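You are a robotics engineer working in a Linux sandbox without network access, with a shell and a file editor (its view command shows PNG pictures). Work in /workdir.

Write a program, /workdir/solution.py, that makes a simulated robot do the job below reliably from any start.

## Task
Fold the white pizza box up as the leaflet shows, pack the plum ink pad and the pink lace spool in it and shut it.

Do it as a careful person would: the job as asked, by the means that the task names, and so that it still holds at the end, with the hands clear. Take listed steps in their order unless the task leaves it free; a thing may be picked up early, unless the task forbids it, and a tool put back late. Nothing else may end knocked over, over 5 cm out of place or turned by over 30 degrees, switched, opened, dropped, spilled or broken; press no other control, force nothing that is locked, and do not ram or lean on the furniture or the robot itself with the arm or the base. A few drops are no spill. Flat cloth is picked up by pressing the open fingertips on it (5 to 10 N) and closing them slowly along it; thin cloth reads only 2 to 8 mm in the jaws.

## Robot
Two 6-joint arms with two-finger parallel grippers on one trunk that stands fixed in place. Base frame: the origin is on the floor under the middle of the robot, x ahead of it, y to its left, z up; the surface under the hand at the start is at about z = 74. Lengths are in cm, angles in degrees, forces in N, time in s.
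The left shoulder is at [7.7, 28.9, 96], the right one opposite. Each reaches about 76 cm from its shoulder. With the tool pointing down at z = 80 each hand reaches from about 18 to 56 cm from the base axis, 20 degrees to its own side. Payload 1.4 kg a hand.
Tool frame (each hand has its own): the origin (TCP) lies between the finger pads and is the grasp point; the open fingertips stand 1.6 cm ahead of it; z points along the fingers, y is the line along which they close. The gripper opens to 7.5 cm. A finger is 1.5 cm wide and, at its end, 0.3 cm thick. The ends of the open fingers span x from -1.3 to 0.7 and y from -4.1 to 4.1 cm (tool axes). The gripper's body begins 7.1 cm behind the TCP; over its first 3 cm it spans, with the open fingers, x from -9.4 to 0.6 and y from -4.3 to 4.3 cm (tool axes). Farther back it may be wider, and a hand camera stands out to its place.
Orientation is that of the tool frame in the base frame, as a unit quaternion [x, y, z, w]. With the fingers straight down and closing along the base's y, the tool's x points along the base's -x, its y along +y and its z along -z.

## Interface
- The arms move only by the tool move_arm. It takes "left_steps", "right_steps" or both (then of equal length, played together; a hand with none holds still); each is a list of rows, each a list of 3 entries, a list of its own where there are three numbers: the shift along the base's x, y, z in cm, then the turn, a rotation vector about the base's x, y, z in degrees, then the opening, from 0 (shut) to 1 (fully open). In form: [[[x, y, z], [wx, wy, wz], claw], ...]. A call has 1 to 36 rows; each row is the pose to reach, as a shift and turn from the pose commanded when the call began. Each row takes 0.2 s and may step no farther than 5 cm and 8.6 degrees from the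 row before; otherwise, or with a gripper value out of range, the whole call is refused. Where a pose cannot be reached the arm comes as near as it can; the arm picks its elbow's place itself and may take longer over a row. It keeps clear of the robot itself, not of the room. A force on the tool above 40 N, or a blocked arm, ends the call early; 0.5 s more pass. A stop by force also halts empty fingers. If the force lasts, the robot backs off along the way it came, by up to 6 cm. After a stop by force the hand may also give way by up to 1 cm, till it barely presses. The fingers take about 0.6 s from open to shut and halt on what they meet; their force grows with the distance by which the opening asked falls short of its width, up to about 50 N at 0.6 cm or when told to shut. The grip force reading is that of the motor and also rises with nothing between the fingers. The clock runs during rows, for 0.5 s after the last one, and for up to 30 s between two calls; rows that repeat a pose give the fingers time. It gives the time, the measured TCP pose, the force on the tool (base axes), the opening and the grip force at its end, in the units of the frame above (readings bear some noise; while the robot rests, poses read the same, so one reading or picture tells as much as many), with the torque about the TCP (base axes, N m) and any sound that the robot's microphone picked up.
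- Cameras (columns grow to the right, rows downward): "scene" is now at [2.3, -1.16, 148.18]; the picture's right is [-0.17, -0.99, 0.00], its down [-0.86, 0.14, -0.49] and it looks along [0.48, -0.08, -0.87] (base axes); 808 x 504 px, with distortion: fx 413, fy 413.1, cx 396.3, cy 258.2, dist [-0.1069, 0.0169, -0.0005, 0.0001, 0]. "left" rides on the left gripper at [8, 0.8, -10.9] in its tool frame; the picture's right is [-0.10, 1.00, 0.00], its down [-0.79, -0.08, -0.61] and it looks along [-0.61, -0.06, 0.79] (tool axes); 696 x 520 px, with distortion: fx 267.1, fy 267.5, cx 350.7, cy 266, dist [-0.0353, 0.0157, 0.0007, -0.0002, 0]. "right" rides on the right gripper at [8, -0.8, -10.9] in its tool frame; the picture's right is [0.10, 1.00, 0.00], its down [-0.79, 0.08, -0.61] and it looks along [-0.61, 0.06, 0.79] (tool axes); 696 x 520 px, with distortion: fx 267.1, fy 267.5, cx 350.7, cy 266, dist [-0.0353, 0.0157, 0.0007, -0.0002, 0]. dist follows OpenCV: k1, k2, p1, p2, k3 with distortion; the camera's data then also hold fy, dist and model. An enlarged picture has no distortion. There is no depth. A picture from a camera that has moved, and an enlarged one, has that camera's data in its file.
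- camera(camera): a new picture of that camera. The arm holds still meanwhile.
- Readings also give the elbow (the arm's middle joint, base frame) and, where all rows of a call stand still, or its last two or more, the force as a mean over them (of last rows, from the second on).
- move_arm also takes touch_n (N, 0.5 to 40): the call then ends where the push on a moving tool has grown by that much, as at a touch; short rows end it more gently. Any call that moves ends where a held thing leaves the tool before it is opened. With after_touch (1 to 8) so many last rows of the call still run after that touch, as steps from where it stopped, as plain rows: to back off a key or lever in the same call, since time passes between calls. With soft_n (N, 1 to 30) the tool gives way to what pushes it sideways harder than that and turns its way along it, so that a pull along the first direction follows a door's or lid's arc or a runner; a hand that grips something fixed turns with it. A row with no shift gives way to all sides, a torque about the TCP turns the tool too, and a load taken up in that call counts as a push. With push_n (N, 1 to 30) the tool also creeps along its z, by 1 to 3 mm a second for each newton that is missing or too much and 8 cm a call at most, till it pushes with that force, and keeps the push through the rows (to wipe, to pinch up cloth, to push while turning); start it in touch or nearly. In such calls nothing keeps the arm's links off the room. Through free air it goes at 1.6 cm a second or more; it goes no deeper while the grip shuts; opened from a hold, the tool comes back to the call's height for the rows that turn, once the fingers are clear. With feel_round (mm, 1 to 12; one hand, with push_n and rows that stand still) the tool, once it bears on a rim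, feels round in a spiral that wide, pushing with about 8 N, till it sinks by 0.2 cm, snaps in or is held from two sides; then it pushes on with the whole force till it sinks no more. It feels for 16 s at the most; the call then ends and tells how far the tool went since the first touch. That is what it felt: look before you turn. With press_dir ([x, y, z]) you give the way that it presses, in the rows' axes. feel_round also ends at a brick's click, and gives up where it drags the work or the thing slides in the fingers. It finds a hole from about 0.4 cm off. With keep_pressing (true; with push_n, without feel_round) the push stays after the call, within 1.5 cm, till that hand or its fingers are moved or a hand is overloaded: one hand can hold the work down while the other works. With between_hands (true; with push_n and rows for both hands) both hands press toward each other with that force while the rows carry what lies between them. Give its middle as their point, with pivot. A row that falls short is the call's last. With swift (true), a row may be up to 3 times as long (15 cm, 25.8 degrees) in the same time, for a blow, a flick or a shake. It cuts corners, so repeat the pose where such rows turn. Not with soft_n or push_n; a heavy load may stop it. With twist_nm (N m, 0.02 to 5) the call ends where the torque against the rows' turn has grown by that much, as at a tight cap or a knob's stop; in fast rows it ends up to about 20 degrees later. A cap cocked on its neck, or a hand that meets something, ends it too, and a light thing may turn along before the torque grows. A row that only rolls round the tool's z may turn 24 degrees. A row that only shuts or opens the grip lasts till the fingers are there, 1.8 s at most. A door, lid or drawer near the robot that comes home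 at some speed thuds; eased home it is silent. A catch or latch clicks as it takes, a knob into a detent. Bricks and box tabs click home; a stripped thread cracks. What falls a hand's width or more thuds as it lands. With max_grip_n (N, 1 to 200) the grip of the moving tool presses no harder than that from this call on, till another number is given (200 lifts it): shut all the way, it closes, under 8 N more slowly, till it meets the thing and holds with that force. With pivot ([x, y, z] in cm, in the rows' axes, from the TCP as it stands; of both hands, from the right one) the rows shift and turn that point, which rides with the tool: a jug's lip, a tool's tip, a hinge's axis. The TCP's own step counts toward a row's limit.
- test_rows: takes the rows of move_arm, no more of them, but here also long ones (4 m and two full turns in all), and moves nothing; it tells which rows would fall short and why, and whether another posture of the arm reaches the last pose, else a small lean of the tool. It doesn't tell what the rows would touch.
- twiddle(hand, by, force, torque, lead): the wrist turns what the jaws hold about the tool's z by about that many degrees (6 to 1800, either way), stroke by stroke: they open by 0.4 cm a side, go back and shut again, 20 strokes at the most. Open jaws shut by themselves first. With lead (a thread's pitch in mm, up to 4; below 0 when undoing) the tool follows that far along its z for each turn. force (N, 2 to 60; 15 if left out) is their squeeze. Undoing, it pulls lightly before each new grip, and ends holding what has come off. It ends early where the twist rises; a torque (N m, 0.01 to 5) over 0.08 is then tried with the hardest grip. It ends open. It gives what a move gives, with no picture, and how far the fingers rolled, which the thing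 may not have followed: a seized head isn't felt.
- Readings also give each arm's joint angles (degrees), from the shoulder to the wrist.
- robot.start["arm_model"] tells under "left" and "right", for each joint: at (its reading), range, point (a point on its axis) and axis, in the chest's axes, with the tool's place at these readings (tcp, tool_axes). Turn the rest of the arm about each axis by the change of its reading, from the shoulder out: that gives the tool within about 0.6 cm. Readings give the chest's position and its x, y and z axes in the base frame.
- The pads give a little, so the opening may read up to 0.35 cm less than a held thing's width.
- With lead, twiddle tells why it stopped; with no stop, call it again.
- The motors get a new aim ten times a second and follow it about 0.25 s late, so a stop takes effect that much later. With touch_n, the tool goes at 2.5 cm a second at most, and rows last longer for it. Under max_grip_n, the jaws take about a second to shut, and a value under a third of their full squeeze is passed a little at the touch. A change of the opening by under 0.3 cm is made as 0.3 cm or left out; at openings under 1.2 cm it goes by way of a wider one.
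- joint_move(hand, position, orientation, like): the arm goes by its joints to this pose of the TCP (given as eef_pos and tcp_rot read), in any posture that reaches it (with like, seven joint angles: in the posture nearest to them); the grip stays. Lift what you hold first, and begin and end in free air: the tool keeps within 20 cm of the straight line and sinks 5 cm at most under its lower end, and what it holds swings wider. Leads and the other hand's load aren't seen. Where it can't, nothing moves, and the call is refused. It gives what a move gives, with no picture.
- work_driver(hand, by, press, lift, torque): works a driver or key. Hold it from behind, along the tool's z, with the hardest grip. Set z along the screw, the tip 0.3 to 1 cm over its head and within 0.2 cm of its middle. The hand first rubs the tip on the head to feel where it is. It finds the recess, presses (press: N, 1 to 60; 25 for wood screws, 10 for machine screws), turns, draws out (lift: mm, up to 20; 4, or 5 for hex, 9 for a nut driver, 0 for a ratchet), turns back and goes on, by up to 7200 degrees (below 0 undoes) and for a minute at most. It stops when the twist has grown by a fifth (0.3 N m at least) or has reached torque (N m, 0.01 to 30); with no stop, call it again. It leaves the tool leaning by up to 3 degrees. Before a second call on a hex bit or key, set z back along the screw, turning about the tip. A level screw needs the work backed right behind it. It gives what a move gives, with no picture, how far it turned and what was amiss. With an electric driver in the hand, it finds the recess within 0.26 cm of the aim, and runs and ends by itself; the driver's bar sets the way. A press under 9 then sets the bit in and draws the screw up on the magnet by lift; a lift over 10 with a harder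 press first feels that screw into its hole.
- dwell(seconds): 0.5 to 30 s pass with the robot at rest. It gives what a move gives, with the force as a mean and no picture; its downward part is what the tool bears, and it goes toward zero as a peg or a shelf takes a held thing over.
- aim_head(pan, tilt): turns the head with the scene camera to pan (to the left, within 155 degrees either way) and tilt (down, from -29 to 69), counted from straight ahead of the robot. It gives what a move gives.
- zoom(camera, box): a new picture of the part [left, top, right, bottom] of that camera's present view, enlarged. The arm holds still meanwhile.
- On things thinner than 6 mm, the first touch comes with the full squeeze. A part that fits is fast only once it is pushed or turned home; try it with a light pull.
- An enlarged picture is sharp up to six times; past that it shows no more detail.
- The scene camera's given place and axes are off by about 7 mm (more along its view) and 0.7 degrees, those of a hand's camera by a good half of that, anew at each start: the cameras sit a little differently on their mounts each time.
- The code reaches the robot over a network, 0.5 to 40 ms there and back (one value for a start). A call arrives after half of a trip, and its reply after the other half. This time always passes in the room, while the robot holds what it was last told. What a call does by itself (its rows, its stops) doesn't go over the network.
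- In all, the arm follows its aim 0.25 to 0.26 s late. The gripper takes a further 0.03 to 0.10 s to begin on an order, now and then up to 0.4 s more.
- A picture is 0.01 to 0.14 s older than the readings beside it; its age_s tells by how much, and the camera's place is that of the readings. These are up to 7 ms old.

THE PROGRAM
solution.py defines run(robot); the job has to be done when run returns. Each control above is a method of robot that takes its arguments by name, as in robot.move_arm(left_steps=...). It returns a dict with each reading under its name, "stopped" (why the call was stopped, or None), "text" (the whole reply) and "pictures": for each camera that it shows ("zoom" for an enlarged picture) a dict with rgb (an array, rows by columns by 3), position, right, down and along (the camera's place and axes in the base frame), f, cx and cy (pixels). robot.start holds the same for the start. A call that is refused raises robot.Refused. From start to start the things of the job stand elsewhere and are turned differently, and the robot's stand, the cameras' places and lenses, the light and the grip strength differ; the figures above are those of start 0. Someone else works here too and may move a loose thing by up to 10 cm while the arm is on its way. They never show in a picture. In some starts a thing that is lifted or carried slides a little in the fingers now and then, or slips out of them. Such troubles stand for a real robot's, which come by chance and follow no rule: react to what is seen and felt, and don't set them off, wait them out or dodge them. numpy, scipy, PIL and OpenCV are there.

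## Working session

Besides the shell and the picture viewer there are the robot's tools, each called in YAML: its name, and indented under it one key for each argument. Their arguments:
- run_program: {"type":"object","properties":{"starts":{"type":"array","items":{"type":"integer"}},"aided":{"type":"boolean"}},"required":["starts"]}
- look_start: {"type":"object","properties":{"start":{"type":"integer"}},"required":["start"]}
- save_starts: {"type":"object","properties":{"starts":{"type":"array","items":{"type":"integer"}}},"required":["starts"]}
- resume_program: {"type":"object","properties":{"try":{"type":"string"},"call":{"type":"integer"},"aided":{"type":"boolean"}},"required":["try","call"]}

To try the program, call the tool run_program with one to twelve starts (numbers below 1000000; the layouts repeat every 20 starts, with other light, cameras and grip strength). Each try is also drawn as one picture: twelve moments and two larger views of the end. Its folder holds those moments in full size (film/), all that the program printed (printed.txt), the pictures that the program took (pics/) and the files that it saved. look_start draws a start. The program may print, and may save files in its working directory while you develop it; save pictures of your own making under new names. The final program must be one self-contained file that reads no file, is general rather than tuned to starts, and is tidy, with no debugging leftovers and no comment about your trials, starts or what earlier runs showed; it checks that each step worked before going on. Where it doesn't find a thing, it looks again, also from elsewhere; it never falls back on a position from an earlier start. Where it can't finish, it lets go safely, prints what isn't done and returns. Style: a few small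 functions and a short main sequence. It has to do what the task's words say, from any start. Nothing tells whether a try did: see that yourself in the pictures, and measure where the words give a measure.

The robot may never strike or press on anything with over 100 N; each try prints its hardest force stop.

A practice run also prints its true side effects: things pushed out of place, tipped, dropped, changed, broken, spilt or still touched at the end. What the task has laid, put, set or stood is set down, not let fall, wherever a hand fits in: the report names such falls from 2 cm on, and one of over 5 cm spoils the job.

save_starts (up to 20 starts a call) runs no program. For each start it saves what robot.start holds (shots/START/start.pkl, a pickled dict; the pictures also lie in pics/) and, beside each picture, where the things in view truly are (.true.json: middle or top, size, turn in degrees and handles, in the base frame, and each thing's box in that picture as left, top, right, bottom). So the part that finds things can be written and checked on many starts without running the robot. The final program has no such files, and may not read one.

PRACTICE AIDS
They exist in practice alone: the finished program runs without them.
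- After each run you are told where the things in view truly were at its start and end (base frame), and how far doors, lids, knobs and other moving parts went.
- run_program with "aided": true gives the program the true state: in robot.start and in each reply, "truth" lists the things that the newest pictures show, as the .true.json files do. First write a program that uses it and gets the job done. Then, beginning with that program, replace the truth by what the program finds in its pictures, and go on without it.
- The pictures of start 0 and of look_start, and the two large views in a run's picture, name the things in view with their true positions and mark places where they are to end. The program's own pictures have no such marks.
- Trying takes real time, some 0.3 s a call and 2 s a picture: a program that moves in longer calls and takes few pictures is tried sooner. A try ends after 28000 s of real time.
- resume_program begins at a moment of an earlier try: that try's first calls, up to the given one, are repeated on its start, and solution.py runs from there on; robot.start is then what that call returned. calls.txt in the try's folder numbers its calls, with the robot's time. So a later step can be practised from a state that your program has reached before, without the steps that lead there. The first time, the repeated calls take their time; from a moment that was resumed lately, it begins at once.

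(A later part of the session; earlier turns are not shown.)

```bash
cd /workdir && wc -l src/*.py && ls runs | tail -8
```

```text
  251 src/a_geometry.py
  294 src/b_seeing.py
  286 src/c_cell.py
   78 src/d_survey.py
  415 src/e_folding.py
  131 src/f_packing.py
  136 src/g_main.py
 1591 total
084_start23
084_start26
085_start26
086_start26
088_start21
088_start26
089_start26
089_start30
```

```bash
cd /workdir && cat src/a_geometry.py src/b_seeing.py
```

```text
"""Folds a flat pizza box blank, packs an ink pad and a lace spool in it and shuts it.

Lengths are in cm, angles in degrees, forces in N. The box frame has its origin under the middle
of the box's floor, u away from the robot, v toward the front wall (the robot's left) and w up.
"""
import copy
import math
import re
from collections import namedtuple
from contextlib import suppress
from functools import partial

import cv2
import numpy as np
from scipy.ndimage import map_coordinates
from scipy.optimize import least_squares, minimize
from scipy.spatial.distance import cdist
from scipy.spatial.transform import Rotation

TABLE = 74.0
CARD = 0.28
X, Y, UP = np.eye(3)


class Unfinished(Exception):
    """A step of the job cannot be done."""


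# ---------------------------------------------------------------- geometry

def cs(angle):
    return math.cos(math.radians(angle)), math.sin(math.radians(angle))


def unit(vector):
    return np.asarray(vector, float) / np.linalg.norm(vector)


def turn(vector):
    """Rotation matrix of a rotation vector in degrees."""
    return cv2.Rodrigues(np.radians(np.asarray(vector, float)))[0]


def turn_of(R):
    skew = np.array([R[2, 1] - R[1, 2], R[0, 2] - R[2, 0], R[1, 0] - R[0, 1]]) / 2
    sine = math.hypot(*skew)
    return skew * math.degrees(math.atan2(sine, (np.trace(R) - 1) / 2)) / max(sine, 1e-12)


def box_at(x, y, yaw):
    """The box frame of a box that lies at this place on the table."""
    return np.array([x, y, TABLE]), turn(yaw * UP)


def place_of(box):
    return np.array([box[0][0], box[0][1], math.degrees(math.atan2(box[1][1, 0], box[1][0, 0]))])


def cut_pattern():
    """The blank's panels: name -> (parent, point on the crease, crease axis, outline lying flat)."""
    def mirrored(half):
        return half + [(-u, v) for u, v in half[::-1]]

    panels = {
        "floor": (None, (0, 0), X, mirrored([(8.65, -7.9), (8.65, 7.9)])),
        "front": ("floor", (0, 7.9), X, mirrored([(8.75, 7.9), (8.75, 12.72)])),
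        "top": ("front", (0, 12.72), X, mirrored([(8.38, 12.72), (8.35, 13.4)])),
        "inner": ("top", (0, 13.4), X, mirrored([(8.35, 13.4), (8.08, 17.95), (6.5, 17.95), (6.3, 18.25),
                                                 (3.2, 18.25), (3.0, 17.95)])),
        "back": ("floor", (0, -7.9), -X, mirrored([(8.65, -12.7), (8.65, -7.9)])),
        "lid": ("back", (0, -12.7), -X, mirrored([(8.22, -27.47), (8.22, -12.7)])),
        "flap": ("lid", (0, -27.5), -X, mirrored([(6.55, -31.38), (7.7, -27.5)])),
    }
    wall = [(8.65, -7.58), (13.45, -7.58), (13.45, 7.58), (8.65, 7.58)]
    front_ear = [(8.95, 7.58), (13.25, 7.58), (13.25, 11.6), (12.3, 13.53), (8.95, 13.53)]
    back_ear = [(8.95, -13.03), (12.27, -13.03), (13.25, -11.1), (13.25, -7.58), (8.95, -7.58)]
    wing = [(8.22, -26.62), (12.15, -25.2), (12.15, -17.6), (11.0, -15.4), (9.8, -14.0), (8.9, -13.4), (8.22, -13.3)]
    for s, side in SIDE.items():
        for name, parent, point, axis, outline in (
                (side, "floor", (s * 8.65, 0), -s * Y, wall),
                (side + " front ear", side, (0, 7.58), X, front_ear),
                (side + " back ear", side, (0, -7.58), -X, back_ear),
                (side + " wing", "lid", (s * 8.2, 0), -s * Y, wing)):
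            panels[name] = (parent, point, axis, [(s * u, v) for u, v in outline][::s])
    return panels


SIDE = {1: "far", -1: "near"}
PANELS = cut_pattern()


def folded(angles):
    """Rotation and shift that take each flat panel to its place in the box frame."""
    placed = {None: (np.eye(3), CARD / 2 * UP)}
    for name, (parent, point, axis, _) in PANELS.items():
        R, p = turn(axis * angles.get(name, 0.0)), np.array([*point, 0.0])
        placed[name] = (placed[parent][0] @ R, placed[parent][0] @ (p - R @ p) + placed[parent][1])
    del placed[None]
    return placed


def corners(box, angles):
    points = [np.array(PANELS[name][3]) @ R[:, :2].T + t for name, (R, t) in folded(angles).items()]
    return np.vstack(points) @ box[1].T + box[0]


# ---------------------------------------------------------------- the arms

HANDS = ("left", "right")
SIGN = {"left": 1, "right": -1}
OTHER = {"left": "right", "right": "left"}
DOWN = np.diag([-1.0, 1.0, -1.0])
LIMITS = np.array([[-148, 173], [-88, 118], [22, 169], [-88, 88], [2, 178], [-118, 118]], float)
WRIST_TO_TCP = np.array([4.4, 0.0, 16.63])
TIP = np.array([0.62, 0.0, 1.52])                    # a fingertip's corner on the camera's side
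HEEL = np.array([-1.0, 0.0, 1.52])                   # its other corner
PALM = np.array([-9.4, 0.0, -6.0])                   # the edge of the plate that the fingers stand on
SERVO = np.array([330, 345, 360, 14, 12, 10])        # N m / rad; this give shows in the readings
FLEX = np.array([1600, 2100, 1100, 105, 115, 100])   # N m / rad; this give does not
OPEN = 7.5

# Spheres (frame, x, y, z, radius); the frames are the tool's, the wrist's and the forearm's.
ARM_SPHERES = np.array([
    [0, -8.9, 3.2, -8.8, 0.5], [0, -8.9, -3.2, -8.8, 0.5], [0, -1.1, 3.2, -7.5, 0.7], [0, -1.1, -3.2, -7.5, 0.7],
    [0, -4.5, 1.8, -14.1, 1.7], [0, -4.5, -1.8, -14.1, 1.7], [0, 8.0, 0.0, -11.6, 1.8], [1, 7.7, 1.6, -1.2, 1.9],
    [1, 0.0, 0.3, 1.1, 3.7], [1, 6.6, -0.1, -0.1, 3.3], [2, 1.2, 1.9, 0.7, 3.1], [2, 1.0, -0.2, -0.8, 4.7],
    [2, -5.3, 0.6, 0.1, 4.3], [2, -15.3, -2.7, -1.2, 3.6]])
HAND_SPHERES = np.array([
    [0, -0.6, 0.4, -0.4, 2.1], [0, 0.2, -1.3, -3.5, 1.2], [0, -7.3, -0.2, -5.6, 3.0], [0, -7.8, -2.7, -8.1, 2.3],
    [0, -0.7, 3.3, -7.0, 1.8], [0, 0.1, -3.0, -6.7, 1.3], [0, 8.7, 0.8, -12.0, 2.0], [0, -4.4, -0.2, -11.5, 3.3],
    [0, -5.1, 0.1, -14.9, 3.6], [1, 0.1, -0.3, 0.6, 4.0], [2, 0.0, 0.0, 0.0, 4.0]])
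FINGER_SPHERES = np.array([
    [0, 0.0, 0.6, 1.1, 0.6], [0, -2.8, 1.0, -2.3, 0.8], [0, -0.2, 2.4, -4.6, 0.6], [0, -9.2, 2.1, -5.9, 0.6], [0, -5.5, 2.3, -4.3, 0.6]])
TRUNK_CORNER = np.array([15.8, 85.6])                # x and z of the trunk's front top edge

Links = namedtuple("Links", "p R frames points axes")


def links(hand, q):
    """Forward kinematics."""
    s = SIGN[hand]
    foot, base = np.array([6, 30 * s, 96.0]), turn(-s * q[0] * UP)
    fore, pitch = base @ turn((q[1] + q[2] - 90) * Y), base @ turn((q[1] + q[2] + q[3] - 180) * Y)
    shoulder = foot + 2 * base[:, 0]
    elbow = shoulder + base @ turn(q[1] * Y) @ [0, 0, 26.4]
    knuckle = elbow + fore @ [24.5, 0, 6.0]
    wrist = knuckle - 7.4 * pitch[:, 2]
    yawed = pitch @ turn(s * (q[4] - 90) * X)
    R = yawed @ turn(s * q[5] * UP) @ DOWN
    p = wrist + R @ WRIST_TO_TCP
    return Links(p, R, ((p, R), (wrist, pitch), (knuckle, fore)), (foot, shoulder, elbow, knuckle, wrist, wrist),
                 (-s * UP, base[:, 1], base[:, 1], base[:, 1], s * pitch[:, 0], s * yawed[:, 2]))


def joints(hand, p, R):
    """Inverse kinematics; beyond its reach the arm is stretched out."""
    s = SIGN[hand]
    w = p - R @ WRIST_TO_TCP - [6, 30 * s, 96]
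    heading = math.degrees(math.atan2(w[1], w[0]))
    M = turn(-heading * UP) @ R @ DOWN
    pitch = math.atan2(M[0, 2], M[2, 2])
    r, z = math.hypot(w[0], w[1]) - 2 + 7.4 * math.sin(pitch), w[2] + 7.4 * math.cos(pitch)
    upper, lower = 26.4, math.hypot(24.5, 6)
    d = min(max(math.hypot(r, z), 2.0), upper + lower - 1e-6)
    shoulder = math.atan2(r, z) - math.acos((upper**2 + d**2 - lower**2) / (2 * upper * d))
    elbow = math.pi - math.acos((upper**2 + lower**2 - d**2) / (2 * upper * lower)) + math.atan2(6, 24.5)
    return np.degrees([-s * math.radians(heading), shoulder, elbow, pitch + math.pi - shoulder - elbow,
                       math.pi / 2 - s * math.asin(np.clip(M[1, 2], -1, 1)), s * math.atan2(M[1, 0], M[1, 1])])


def torques(hand, q, tip, force):
    """Joint torques that press the tool's point tip on something with this force."""
    arm = links(hand, q)
    return np.cross(arm.axes, arm.p + arm.R @ tip - np.array(arm.points)) @ force / 100


def spheres(table, postures):
    """Centres and radii of the table's spheres in all these postures, each given by its three frames."""
    p, R = (np.array([[frame[part] for frame in frames] for frames in postures])[:, table[:, 0].astype(int)] for part in (0, 1))
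    return (p + (R @ table[:, 1:4, None])[..., 0]).reshape(-1, 3), np.tile(table[:, 4], len(postures))


def gap_between(a, b):
    return (cdist(a[0], b[0]) - a[1][:, None] - b[1]).min()


def attitude(azimuth, lean=0.0, tilt=0.0):
    """Tool pointing down with its camera toward azimuth, leaning that way and tilted sideways."""
    return turn(azimuth * UP) @ turn(tilt * X) @ turn(lean * Y) @ np.diag([1.0, -1.0, -1.0])


def facing(azimuth, lean, tilt, toward):
    """Attitude with the gripper's body tilted toward a direction, and the finger on that side."""
    finger = int(np.sign(attitude(azimuth)[:, 1] @ toward))
    return attitude(azimuth, lean, finger * tilt), finger


class ArmModel:
    """Where the tool and its camera truly are, for a pose as the motors read it.

    The parameters are the foot's shift (3) and lean (2), the joints' offsets (6) and sag (4)
    and the camera's shift (3) and turn (3) on its mount.
    """
    MEAN = np.r_[np.zeros(4), -1.2, np.zeros(6), 0.25, 0.55, 0.9, -0.5, np.zeros(6)]
    SPREAD = np.r_[2, 2, 2, 0.7, 0.9, 2, 2, 2, 4, 3, 3, 0.15, 0.2, 0.2, 0.3, 0.35, 0.35, 0.35, 0.4, 0.4, 0.4]

    def __init__(self, hand):
        self.hand, self.x = hand, self.MEAN.copy()

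    def tool(self, q, x=None):
        x = self.x if x is None else x
        wrist = -cs(q[1] + q[2] + q[3] - 180)[1]
        elbow = 0.7 * cs(q[1] + q[2] - 104)[0] + 0.3 * wrist
        sag = x[11:15] * [cs(q[1])[1] + elbow, elbow, wrist, cs(q[4] - 90)[1]]
        arm = links(self.hand, q + x[5:11] + np.r_[0, sag, 0])
        foot, lean = np.array([6, 30 * SIGN[self.hand], 92.0]), turn([x[3], x[4], 0])
        return foot + x[:3] + lean @ (arm.p - foot), lean @ arm.R

    def order(self, way):
        """The pose to command so that the tool truly gets to this way point and presses as asked."""
        p, R = way.p, way.R
        for _ in range(3):
            got_p, got_R = self.tool(joints(self.hand, p, R))
            p, R = p + way.p - got_p, way.R @ got_R.T @ R
        q = joints(self.hand, p, R)
        give = np.degrees(torques(self.hand, q, way.tip, way.force) * (1 / SERVO + 1 / FLEX)) if way.force.any() else 0
        return links(self.hand, q + give)[:2]

    def mounted(self, cam, read, tool, x):
        p, R = read[1].T @ (cam.p - read[0]) + x[15:18], turn(x[18:]) @ read[1].T @ cam.R
        return cam.at(tool[0] + tool[1] @ p, tool[1] @ R)

    def camera(self, cam, read):
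        return self.mounted(cam, read, self.tool(joints(self.hand, *read)), self.x)

    def learn(self, fingertips, views):
        """Fits the model to sights of the hand's own fingertips and of the flat blank."""
        def residuals(z):
            x = self.MEAN + z * self.SPREAD
            out = [z]
            for cam, read, points, pixels in fingertips:
                out.append((self.mounted(cam, read, (np.zeros(3), np.eye(3)), x).pixels(points) - pixels).ravel() / 0.5)
            for cam, read, q, seen, centre, weight in views:
                now = self.mounted(cam, read, self.tool(q, x), x)
                R = now.R @ seen.R.T
                out.append(weight @ np.r_[now.p - centre - R @ (seen.p - centre), turn_of(R)])
            return np.concatenate(out)

        result = least_squares(residuals, (self.x - self.MEAN) / self.SPREAD, loss="soft_l1", f_scale=2.5, max_nfev=8)
        self.x = self.MEAN + result.x * self.SPREAD
        return result.fun[len(self.x):]


# ---------------------------------------------------------------- seeing

class Camera:
    """A picture, with the place and the lens that it was taken through."""

    def __init__(self, picture):
        self.image = cv2.GaussianBlur(picture["rgb"].astype(np.float32), (0, 0), 0.8) + 1
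        self.p = np.array(picture["position"], float)
        left, _, right = np.linalg.svd(np.column_stack([picture[axis] for axis in ("right", "down", "along")]))
        self.R = left @ right
        self.f = np.array([picture["f"], picture.get("fy", picture["f"])], float)
        self.c = np.array([picture["cx"], picture["cy"]], float)
        self.dist = np.array(picture.get("dist", np.zeros(5)), float)

    def at(self, p, R):
        other = copy.copy(self)
        other.p, other.R = p, R
        return other

    def nudged(self, x, centre):
        R = turn(x[3:])
        return self.at(centre + R @ (self.p - centre) + x[:3], R @ self.R)

    def pixels(self, points):
        d = (np.asarray(points) - self.p) @ self.R
        xy = d[..., :2] / np.maximum(d[..., 2:], 0.1)
        r2 = np.minimum((xy**2).sum(-1, keepdims=True), 4.0)
        k1, k2, p1, p2 = self.dist[:4]
        skew = 2 * xy[..., :1] * xy[..., 1:] * [p1, p2] + (r2 + 2 * xy**2) * [p2, p1]
        return self.c + self.f * (xy * (1 + k1 * r2 + k2 * r2**2) + skew)

    def on_level(self, pixels, z):
        K = np.array([[self.f[0], 0, self.c[0]], [0, self.f[1], self.c[1]], [0, 0, 1]])
        xy = cv2.undistortPoints(np.array(pixels, float).reshape(-1, 1, 2), K, self.dist).reshape(-1, 2)
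        rays = np.column_stack([xy, np.ones(len(xy))]) @ self.R.T
        return self.p + rays * ((z - self.p[2]) / rays[:, 2:])

    def whiteness(self):
        return 2 * self.image[..., 2] / (self.image[..., 0] + self.image[..., 1])

    def dark(self, share):
        brightness = self.image.max(2)
        return (brightness < share * np.percentile(brightness[::4, ::4], 90)).astype(np.uint8)

    def from_above(self, image):
        """The image laid on the table, in the cells of GRID."""
        return cv2.remap(image, self.pixels(GRID).astype(np.float32), None, cv2.INTER_LINEAR)


CELL = 0.5
GRID = np.dstack([*np.meshgrid(np.arange(10, 90, CELL), np.arange(-65, 65, CELL), indexing="ij"), np.full((160, 260), TABLE)])


def sample(image, pixels):
    return map_coordinates(image, [pixels[..., 1], pixels[..., 0]], order=1, cval=np.nan)


def fill(canvas, polygons, value):
    for polygon in np.clip(polygons, -2000, 4000):
        cv2.fillPoly(canvas, [np.round(16 * polygon).astype(np.int32)], value, shift=4)
    return canvas


def climb(score, x, directions, steps):
    """Pattern search for the greatest score."""
    best = score(x)
    for step in steps:
        for _ in range(10):
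            before = best
            for direction in directions:
                for trial in (x + step * direction, x - step * direction):
                    value = score(trial)
                    if value > best:
                        x, best = trial, value
                        break
            if best == before:
                break
    return x, best


def cut_edges(length, clear):
    """The blank's cut edges in short pieces: panel number, both ends and outward normal of each."""
    outlines = [np.array(panel[3], np.float32) for panel in PANELS.values()]
    pieces = []
    for number, outline in enumerate(outlines):
        for a, b in zip(outline, np.roll(outline, -1, 0)):
            normal = unit([(b - a)[1], (a - b)[0]])
            stops = np.linspace(a, b, int(np.linalg.norm(b - a) / length) + 1)
            for start, end in zip(stops, stops[1:]):
                beyond = [tuple(map(float, (start + end) / 2 + d * normal)) for d in clear]
                if all(cv2.pointPolygonTest(other, point, False) < 0 for other in outlines for point in beyond):
                    pieces.append((number, [[*start, 0], [*end, 0]], [*normal, 0]))
    return [np.array(column) for column in zip(*pieces)]


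CUT_PANEL, CUT_ENDS, CUT_NORMAL = cut_edges(0.9, (0.1, 0.35))
_, RIM_ENDS, RIM_NORMAL = cut_edges(0.5, (0.15, 0.5, 0.9))
FACES = np.array([[(u, v, 0) for u, v in (panel[3] + panel[3][-1:] * 12)[:12]] for panel in PANELS.values()])
SLOTS = np.array([[(s * u, v, CARD) for u, v in ((3, 7), (6.5, 7), (6.5, 7.5), (3, 7.5))] for s in SIDE])


def rim_of(box, angles):
    """Points along the card's cut edges."""
    R, t = (np.array(column)[CUT_PANEL] for column in zip(*folded(angles).values()))
    return ((CUT_ENDS[:, :1] @ R.transpose(0, 2, 1))[:, 0] + t) @ box[1].T + box[0]


def drawn(cam, box, angles, canvas):
    """Marks on the canvas where the camera would see level faces of the card (1), steep ones (2) and cut edges (4)."""
    cam = cam.at(box[1].T @ (cam.p - box[0]), box[1].T @ cam.R)
    R, t = (np.array(column) for column in zip(*folded(angles).values()))
    half = CARD / 2 * R[:, None, :, 2]
    faces = FACES @ R.transpose(0, 2, 1) + t[:, None]
    steep = R[:, 2, 2] * np.sign(((cam.p - t) * R[:, :, 2]).sum(1)) < 0.4
    both_faces = cam.pixels(np.stack([faces + half, faces - half], axis=1))
    for panel in np.argsort(faces[..., 2].min(1) + faces[..., 2].max(1)):
        fill(canvas, both_faces[panel], 1 + int(steep[panel]))
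    ends = CUT_ENDS @ R[CUT_PANEL].transpose(0, 2, 1) + t[CUT_PANEL, None]
    middle, eye = (ends.mean(1) - t[:, None]) @ R, (cam.p - t[:, None]) @ R
    share = middle[..., 2:] / (middle[..., 2:] - eye[..., 2:] + 1e-9)
    hit = (middle + share * (eye - middle))[..., :2]
    covered = (hit > FACES.min(1)[:, None, :2]) & (hit < FACES.max(1)[:, None, :2]) & (share > 0.003) & (share < 1)
    facing_eye = ((eye[CUT_PANEL, 0] - CUT_ENDS[:, 0]) * CUT_NORMAL).sum(1) > 0
    strips = np.hstack([ends + half[CUT_PANEL], (ends - half[CUT_PANEL])[:, ::-1]])
    shown = cam.pixels(np.vstack([strips[facing_eye & ~covered.all(2).any(0)], SLOTS]))
    return cv2.fillPoly(canvas, list(np.round(16 * np.clip(shown, -2000, 4000)).astype(np.int32)), 4, shift=4)


def hidden_by_robot(cam, arms):
    mask = cv2.dilate(cv2.morphologyEx(cam.dark(0.4), cv2.MORPH_OPEN, np.ones((7, 7))), np.ones((7, 7)))
    for arm in arms:
        for point in np.vstack([np.linspace(a, b, 12) for a, b in zip(arm.points[1:4], arm.points[2:5])]):
            depth = (point - cam.p) @ cam.R[:, 2]
            if depth > 10:
                cv2.circle(mask, tuple(map(int, cam.pixels(point))), int(7.5 * cam.f[0] / depth), 1, -1)
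    return mask > 0


def card_evidence(cam, hidden, white):
    """1 where the picture is as white as card, -1 where it shows wood or a cut edge, 0 where unknown."""
    return np.where(hidden, 0, np.clip((cam.whiteness() / white - 0.9) / 0.045, -1, 1)).astype(np.float32)


def edge_evidence(cam):
    """Near 1 on thin brown lines, such as the card's cut edges."""
    lines = cv2.morphologyEx(cam.image[..., 0] / (cam.image[..., 2] + 8), cv2.MORPH_TOPHAT, np.ones((9, 9)))
    return cv2.GaussianBlur(np.clip((lines - 0.05) / 0.2, 0, 1), (0, 0), 1.2)


def flat_template(yaw, size=150):
    faces = (FACES @ turn(yaw * UP).T)[..., 1::-1]
    return fill(np.zeros((size, size), np.uint8), faces / CELL + size // 2, 1)


def find_blank(cam, hidden):
    """How well the flat blank's shape is found (up to 1), how white it is there, and its place."""
    found = []
    for white in (0.88, 0.94, 1.0, 1.06):
        padded = cv2.copyMakeBorder(cam.from_above(card_evidence(cam, hidden, white)), 75, 75, 75, 75, cv2.BORDER_CONSTANT, value=0)
        for yaw in range(-60, 61, 3):
            inside = flat_template(yaw)
            around = cv2.dilate(inside, np.ones((9, 9))) - inside
            template = (inside / inside.sum() - around / around.sum()).astype(np.float32) / 2
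            _, best, _, (column, row) = cv2.minMaxLoc(cv2.matchTemplate(padded, template, cv2.TM_CCORR)[:-1, :-1])
            found.append((best, white, (*GRID[row, column, :2], yaw)))
    return max(found)


def search_box(cam, faces, backdrop, place, angles):
    """Where round this place the box's drawing covers the most card."""
    def cover(x):
        return faces[drawn(cam, box_at(*x), angles, backdrop.copy()) == 1].sum()

    shifts = np.arange(-12, 13, 3)
    return max((place + (x, y, yaw) for x in shifts for y in shifts for yaw in range(-30, 31, 15)), key=cover)


def fit_box(cam, faces, backdrop, place, angles, free):
    """Shifts the box and bends its free creases till its drawing agrees best with the picture."""
    def drawing(x, canvas):
        return drawn(cam, box_at(*x[:3]), {**angles, **dict(zip(free, x[3:]))}, canvas)

    def score(x, edge_weight):
        marks = drawing(x, backdrop.copy())
        agreement = [cv2.mean(image, marks & mark)[0] * cv2.countNonZero(marks & mark) for mark, image in gains.items()]
        return np.dot(agreement, (1, 1, edge_weight)) - 3 * np.minimum(abs(x - guess)[3:], 40).sum()

    def refined(x, edge_weights):
        for edge_weight in edge_weights:
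            merit = partial(score, edge_weight=edge_weight)
            for bend in bends:
                trials = x + np.outer(np.arange(-150, 151, 3), bend)
                x = max([x, *(trial for trial in trials if (lowest < trial[3:]).all() and (trial[3:] < highest).all())], key=merit)
            x, best = climb(merit, x, shifts + [10 * bend for bend in bends], (0.3, 0.12, 0.05))
        return x, best

    guess = np.r_[place, [angles[name] for name in free]]
    gains = {1: faces, 2: np.maximum(faces, -0.15), 4: edge_evidence(cam) * (faces != 0)}   # steep faces take on the table's colour
    axes, lowest = np.eye(len(guess)), np.array([-75 if "ear" in name else -8 for name in free])
    highest = np.array([100 if name in ("back", "lid") else 125 for name in free])
    shifts = [axes[0], axes[1], 4 * axes[2], 4 * axes[2] - 0.45 * axes[0]]
    bends = list(axes[3:]) + [axes[3 + i] - axes[3 + j] for i, a in enumerate(free) for j, b in enumerate(free) if PANELS[b][0] == a]
    shifted, _ = climb(partial(score, edge_weight=0), guess, shifts, (2, 0.7, 0.25))
    nearby = np.arange(-4, 5) * 0.45
    nudged = max((guess + x * axes[0] + y * axes[1] for x in nearby for y in nearby), key=partial(score, edge_weight=9))
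    x, _ = max(refined(shifted, (0, 4, 9)), refined(nudged, (4, 9)), key=lambda result: result[1])
    covered = faces[drawing(x, np.zeros_like(backdrop)) == 1]
    return x[:3], dict(zip(free, x[3:])), covered.sum() / (abs(covered).sum() + 1)


def fit_flat(cam, centre, box, reaches, cm, deg):
    """Moves the camera about centre till the flat blank's rim lies on the picture's edges.

    Returns the camera, how firmly the picture holds it, and the number of rim points that fit.
    """
    points, normals = (RIM_ENDS.mean(1) + CARD * UP) @ box[1].T + box[0], RIM_NORMAL @ box[1].T
    dark = cv2.dilate(cam.dark(0.3), np.ones((5, 5))).astype(np.float32)
    x, prior = np.zeros(6), np.repeat([1 / cm, 1 / deg], 3) ** 2
    for reach in reaches:
        now = cam.nudged(x, centre)
        at = now.pixels(points)
        out = (now.pixels(points + 0.05 * np.cross(UP, normals)) - at)[:, ::-1] * [1, -1]
        out *= np.sign(((now.pixels(points + 0.05 * normals) - at) * out).sum(1))[:, None]
        out /= np.linalg.norm(out, axis=1, keepdims=True) + 1e-9
        line = at[:, None] + out[:, None] * np.arange(-reach, reach + 0.1, 0.25)[:, None]
        image, gap = (250 * cam.whiteness(), 2) if reach > 4 else (cam.image[..., 2], 1)
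        step = np.nan_to_num(sample(image, line - gap * out[:, None]) - sample(image, line + gap * out[:, None]))
        step[sample(dark, line) > 0] = 0
        ok = (step.max(1) > 10) & ((points - now.p) @ now.R[:, 2] > 0.45 * np.linalg.norm(points - now.p, axis=1))
        found = line[np.arange(len(points)), step.argmax(1)][ok]

        def miss(y):
            return ((cam.nudged(y, centre).pixels(points[ok]) - found) * out[ok]).sum(1)

        scale = max(0.5, reach / 4)
        for _ in range(4):
            r = miss(x)
            J = np.column_stack([(miss(x + 1e-3 * axis) - r) / 1e-3 for axis in np.eye(6)])
            weight = 1 / (1 + (r / scale) ** 2) / (4 * scale) ** 2
            firmness = J.T @ (J * weight[:, None])
            x = x - np.linalg.solve(firmness + np.diag(prior), J.T @ (weight * r) + prior * x)
    return cam.nudged(x, centre), firmness, int((abs(miss(x)) < 1).sum())


def finger_corners(cam, read, width):
    """The two fingertips' corners in the tool frame and in the hand camera's picture."""
    points, pixels = TIP + np.outer([-1, 1], (width / 2 + 0.12) * Y), []
    for x, y in (cam.pixels(read[0] + points @ read[1].T) - 20).astype(int):
        grey = cv2.resize(cam.image[y:y + 48, x:x + 40].mean(2), None, fx=6, fy=6, interpolation=cv2.INTER_CUBIC)
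        _, labels = cv2.connectedComponents((grey < (np.percentile(grey, 3) + np.median(grey[:40])) / 2).astype(np.uint8))
        rows, columns = np.nonzero(labels == np.bincount(labels[-1], minlength=2)[1:].argmax() + 1)
        if not len(rows):
            return None
        pixels.append([x + (columns[rows < rows.min() + 15].mean() + 0.5) / 6 - 0.5, y + rows.min() / 6 - 0.5])
    return points, np.array(pixels)


Item = namedtuple("Item", "name hand rim height width keep_off colour")
PAD = Item("plum ink pad", "left", np.array([(u * 2.4, v * 3.4, 0) for u in (-1, 1) for v in (-1, 1)]), 1.7, 5.0, 30.5,
           lambda r, g, b: (b > 1.2 * g) & (r > 1.15 * g) & (b > 0.85 * r))
SPOOL = Item("pink lace spool", "right", np.array([(*cs(a), 0) for a in range(0, 360, 20)]) * 2.7, 1.8, 5.4, 28.0,
             lambda r, g, b: (r > 1.3 * g) & (b > 0.9 * g) & (b < 1.22 * g) & (r > 1.12 * b))


def patches(cam, colour):
    """Convex outlines of what may have this colour, be the light warm or cold."""
    for cast in (0.94, 1.0, 1.06):
        mask = (colour(*(cam.image * [cast, 1, 1 / cast]).transpose(2, 0, 1)) & (cam.image.max(2) > 30)).astype(np.uint8)
        mask = cv2.morphologyEx(cv2.morphologyEx(mask, cv2.MORPH_OPEN, np.ones((2, 2))), cv2.MORPH_CLOSE, np.ones((5, 5)))
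        hulls = (cv2.convexHull(contour) for contour in cv2.findContours(mask, cv2.RETR_EXTERNAL, cv2.CHAIN_APPROX_SIMPLE)[0])
        yield from (hull.astype(np.float32) for hull in hulls if cv2.contourArea(hull) > 150)


def find_item(cam, item, near=None):
    """The place (x, y, yaw) of an item that lies flat, from the patch of its colour; None if unseen."""
    def outline(x):
        rim = item.rim @ turn(x[2] * UP).T + [x[0], x[1], TABLE]
        return cv2.convexHull(cam.pixels(np.vstack([rim, rim + item.height * UP])).astype(np.float32))

    def overlap(x):
        mine = outline(x)
        both = cv2.intersectConvexConvex(mine, patch)[0]
        return both / (cv2.contourArea(mine) + cv2.contourArea(patch) - both + 1e-6)

    found = [(0.0, None)]
    for patch in patches(cam, item.colour):
        x, y, _ = cam.on_level(patch.mean(0), TABLE + item.height / 2)[0]
        start = max((np.array([x, y, yaw]) for yaw in range(-90, 90, 15)), key=overlap)
        if overlap(start) > 0.4 and (near is None or math.dist((x, y), near[:2]) < 14):
            found.append(climb(overlap, start, np.diag([1, 1, 15]), (0.5, 0.2, 0.08, 0.03))[::-1])
    fit, place = max(found, key=lambda pair: pair[0])
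    return place if fit > 0.79 else None
```

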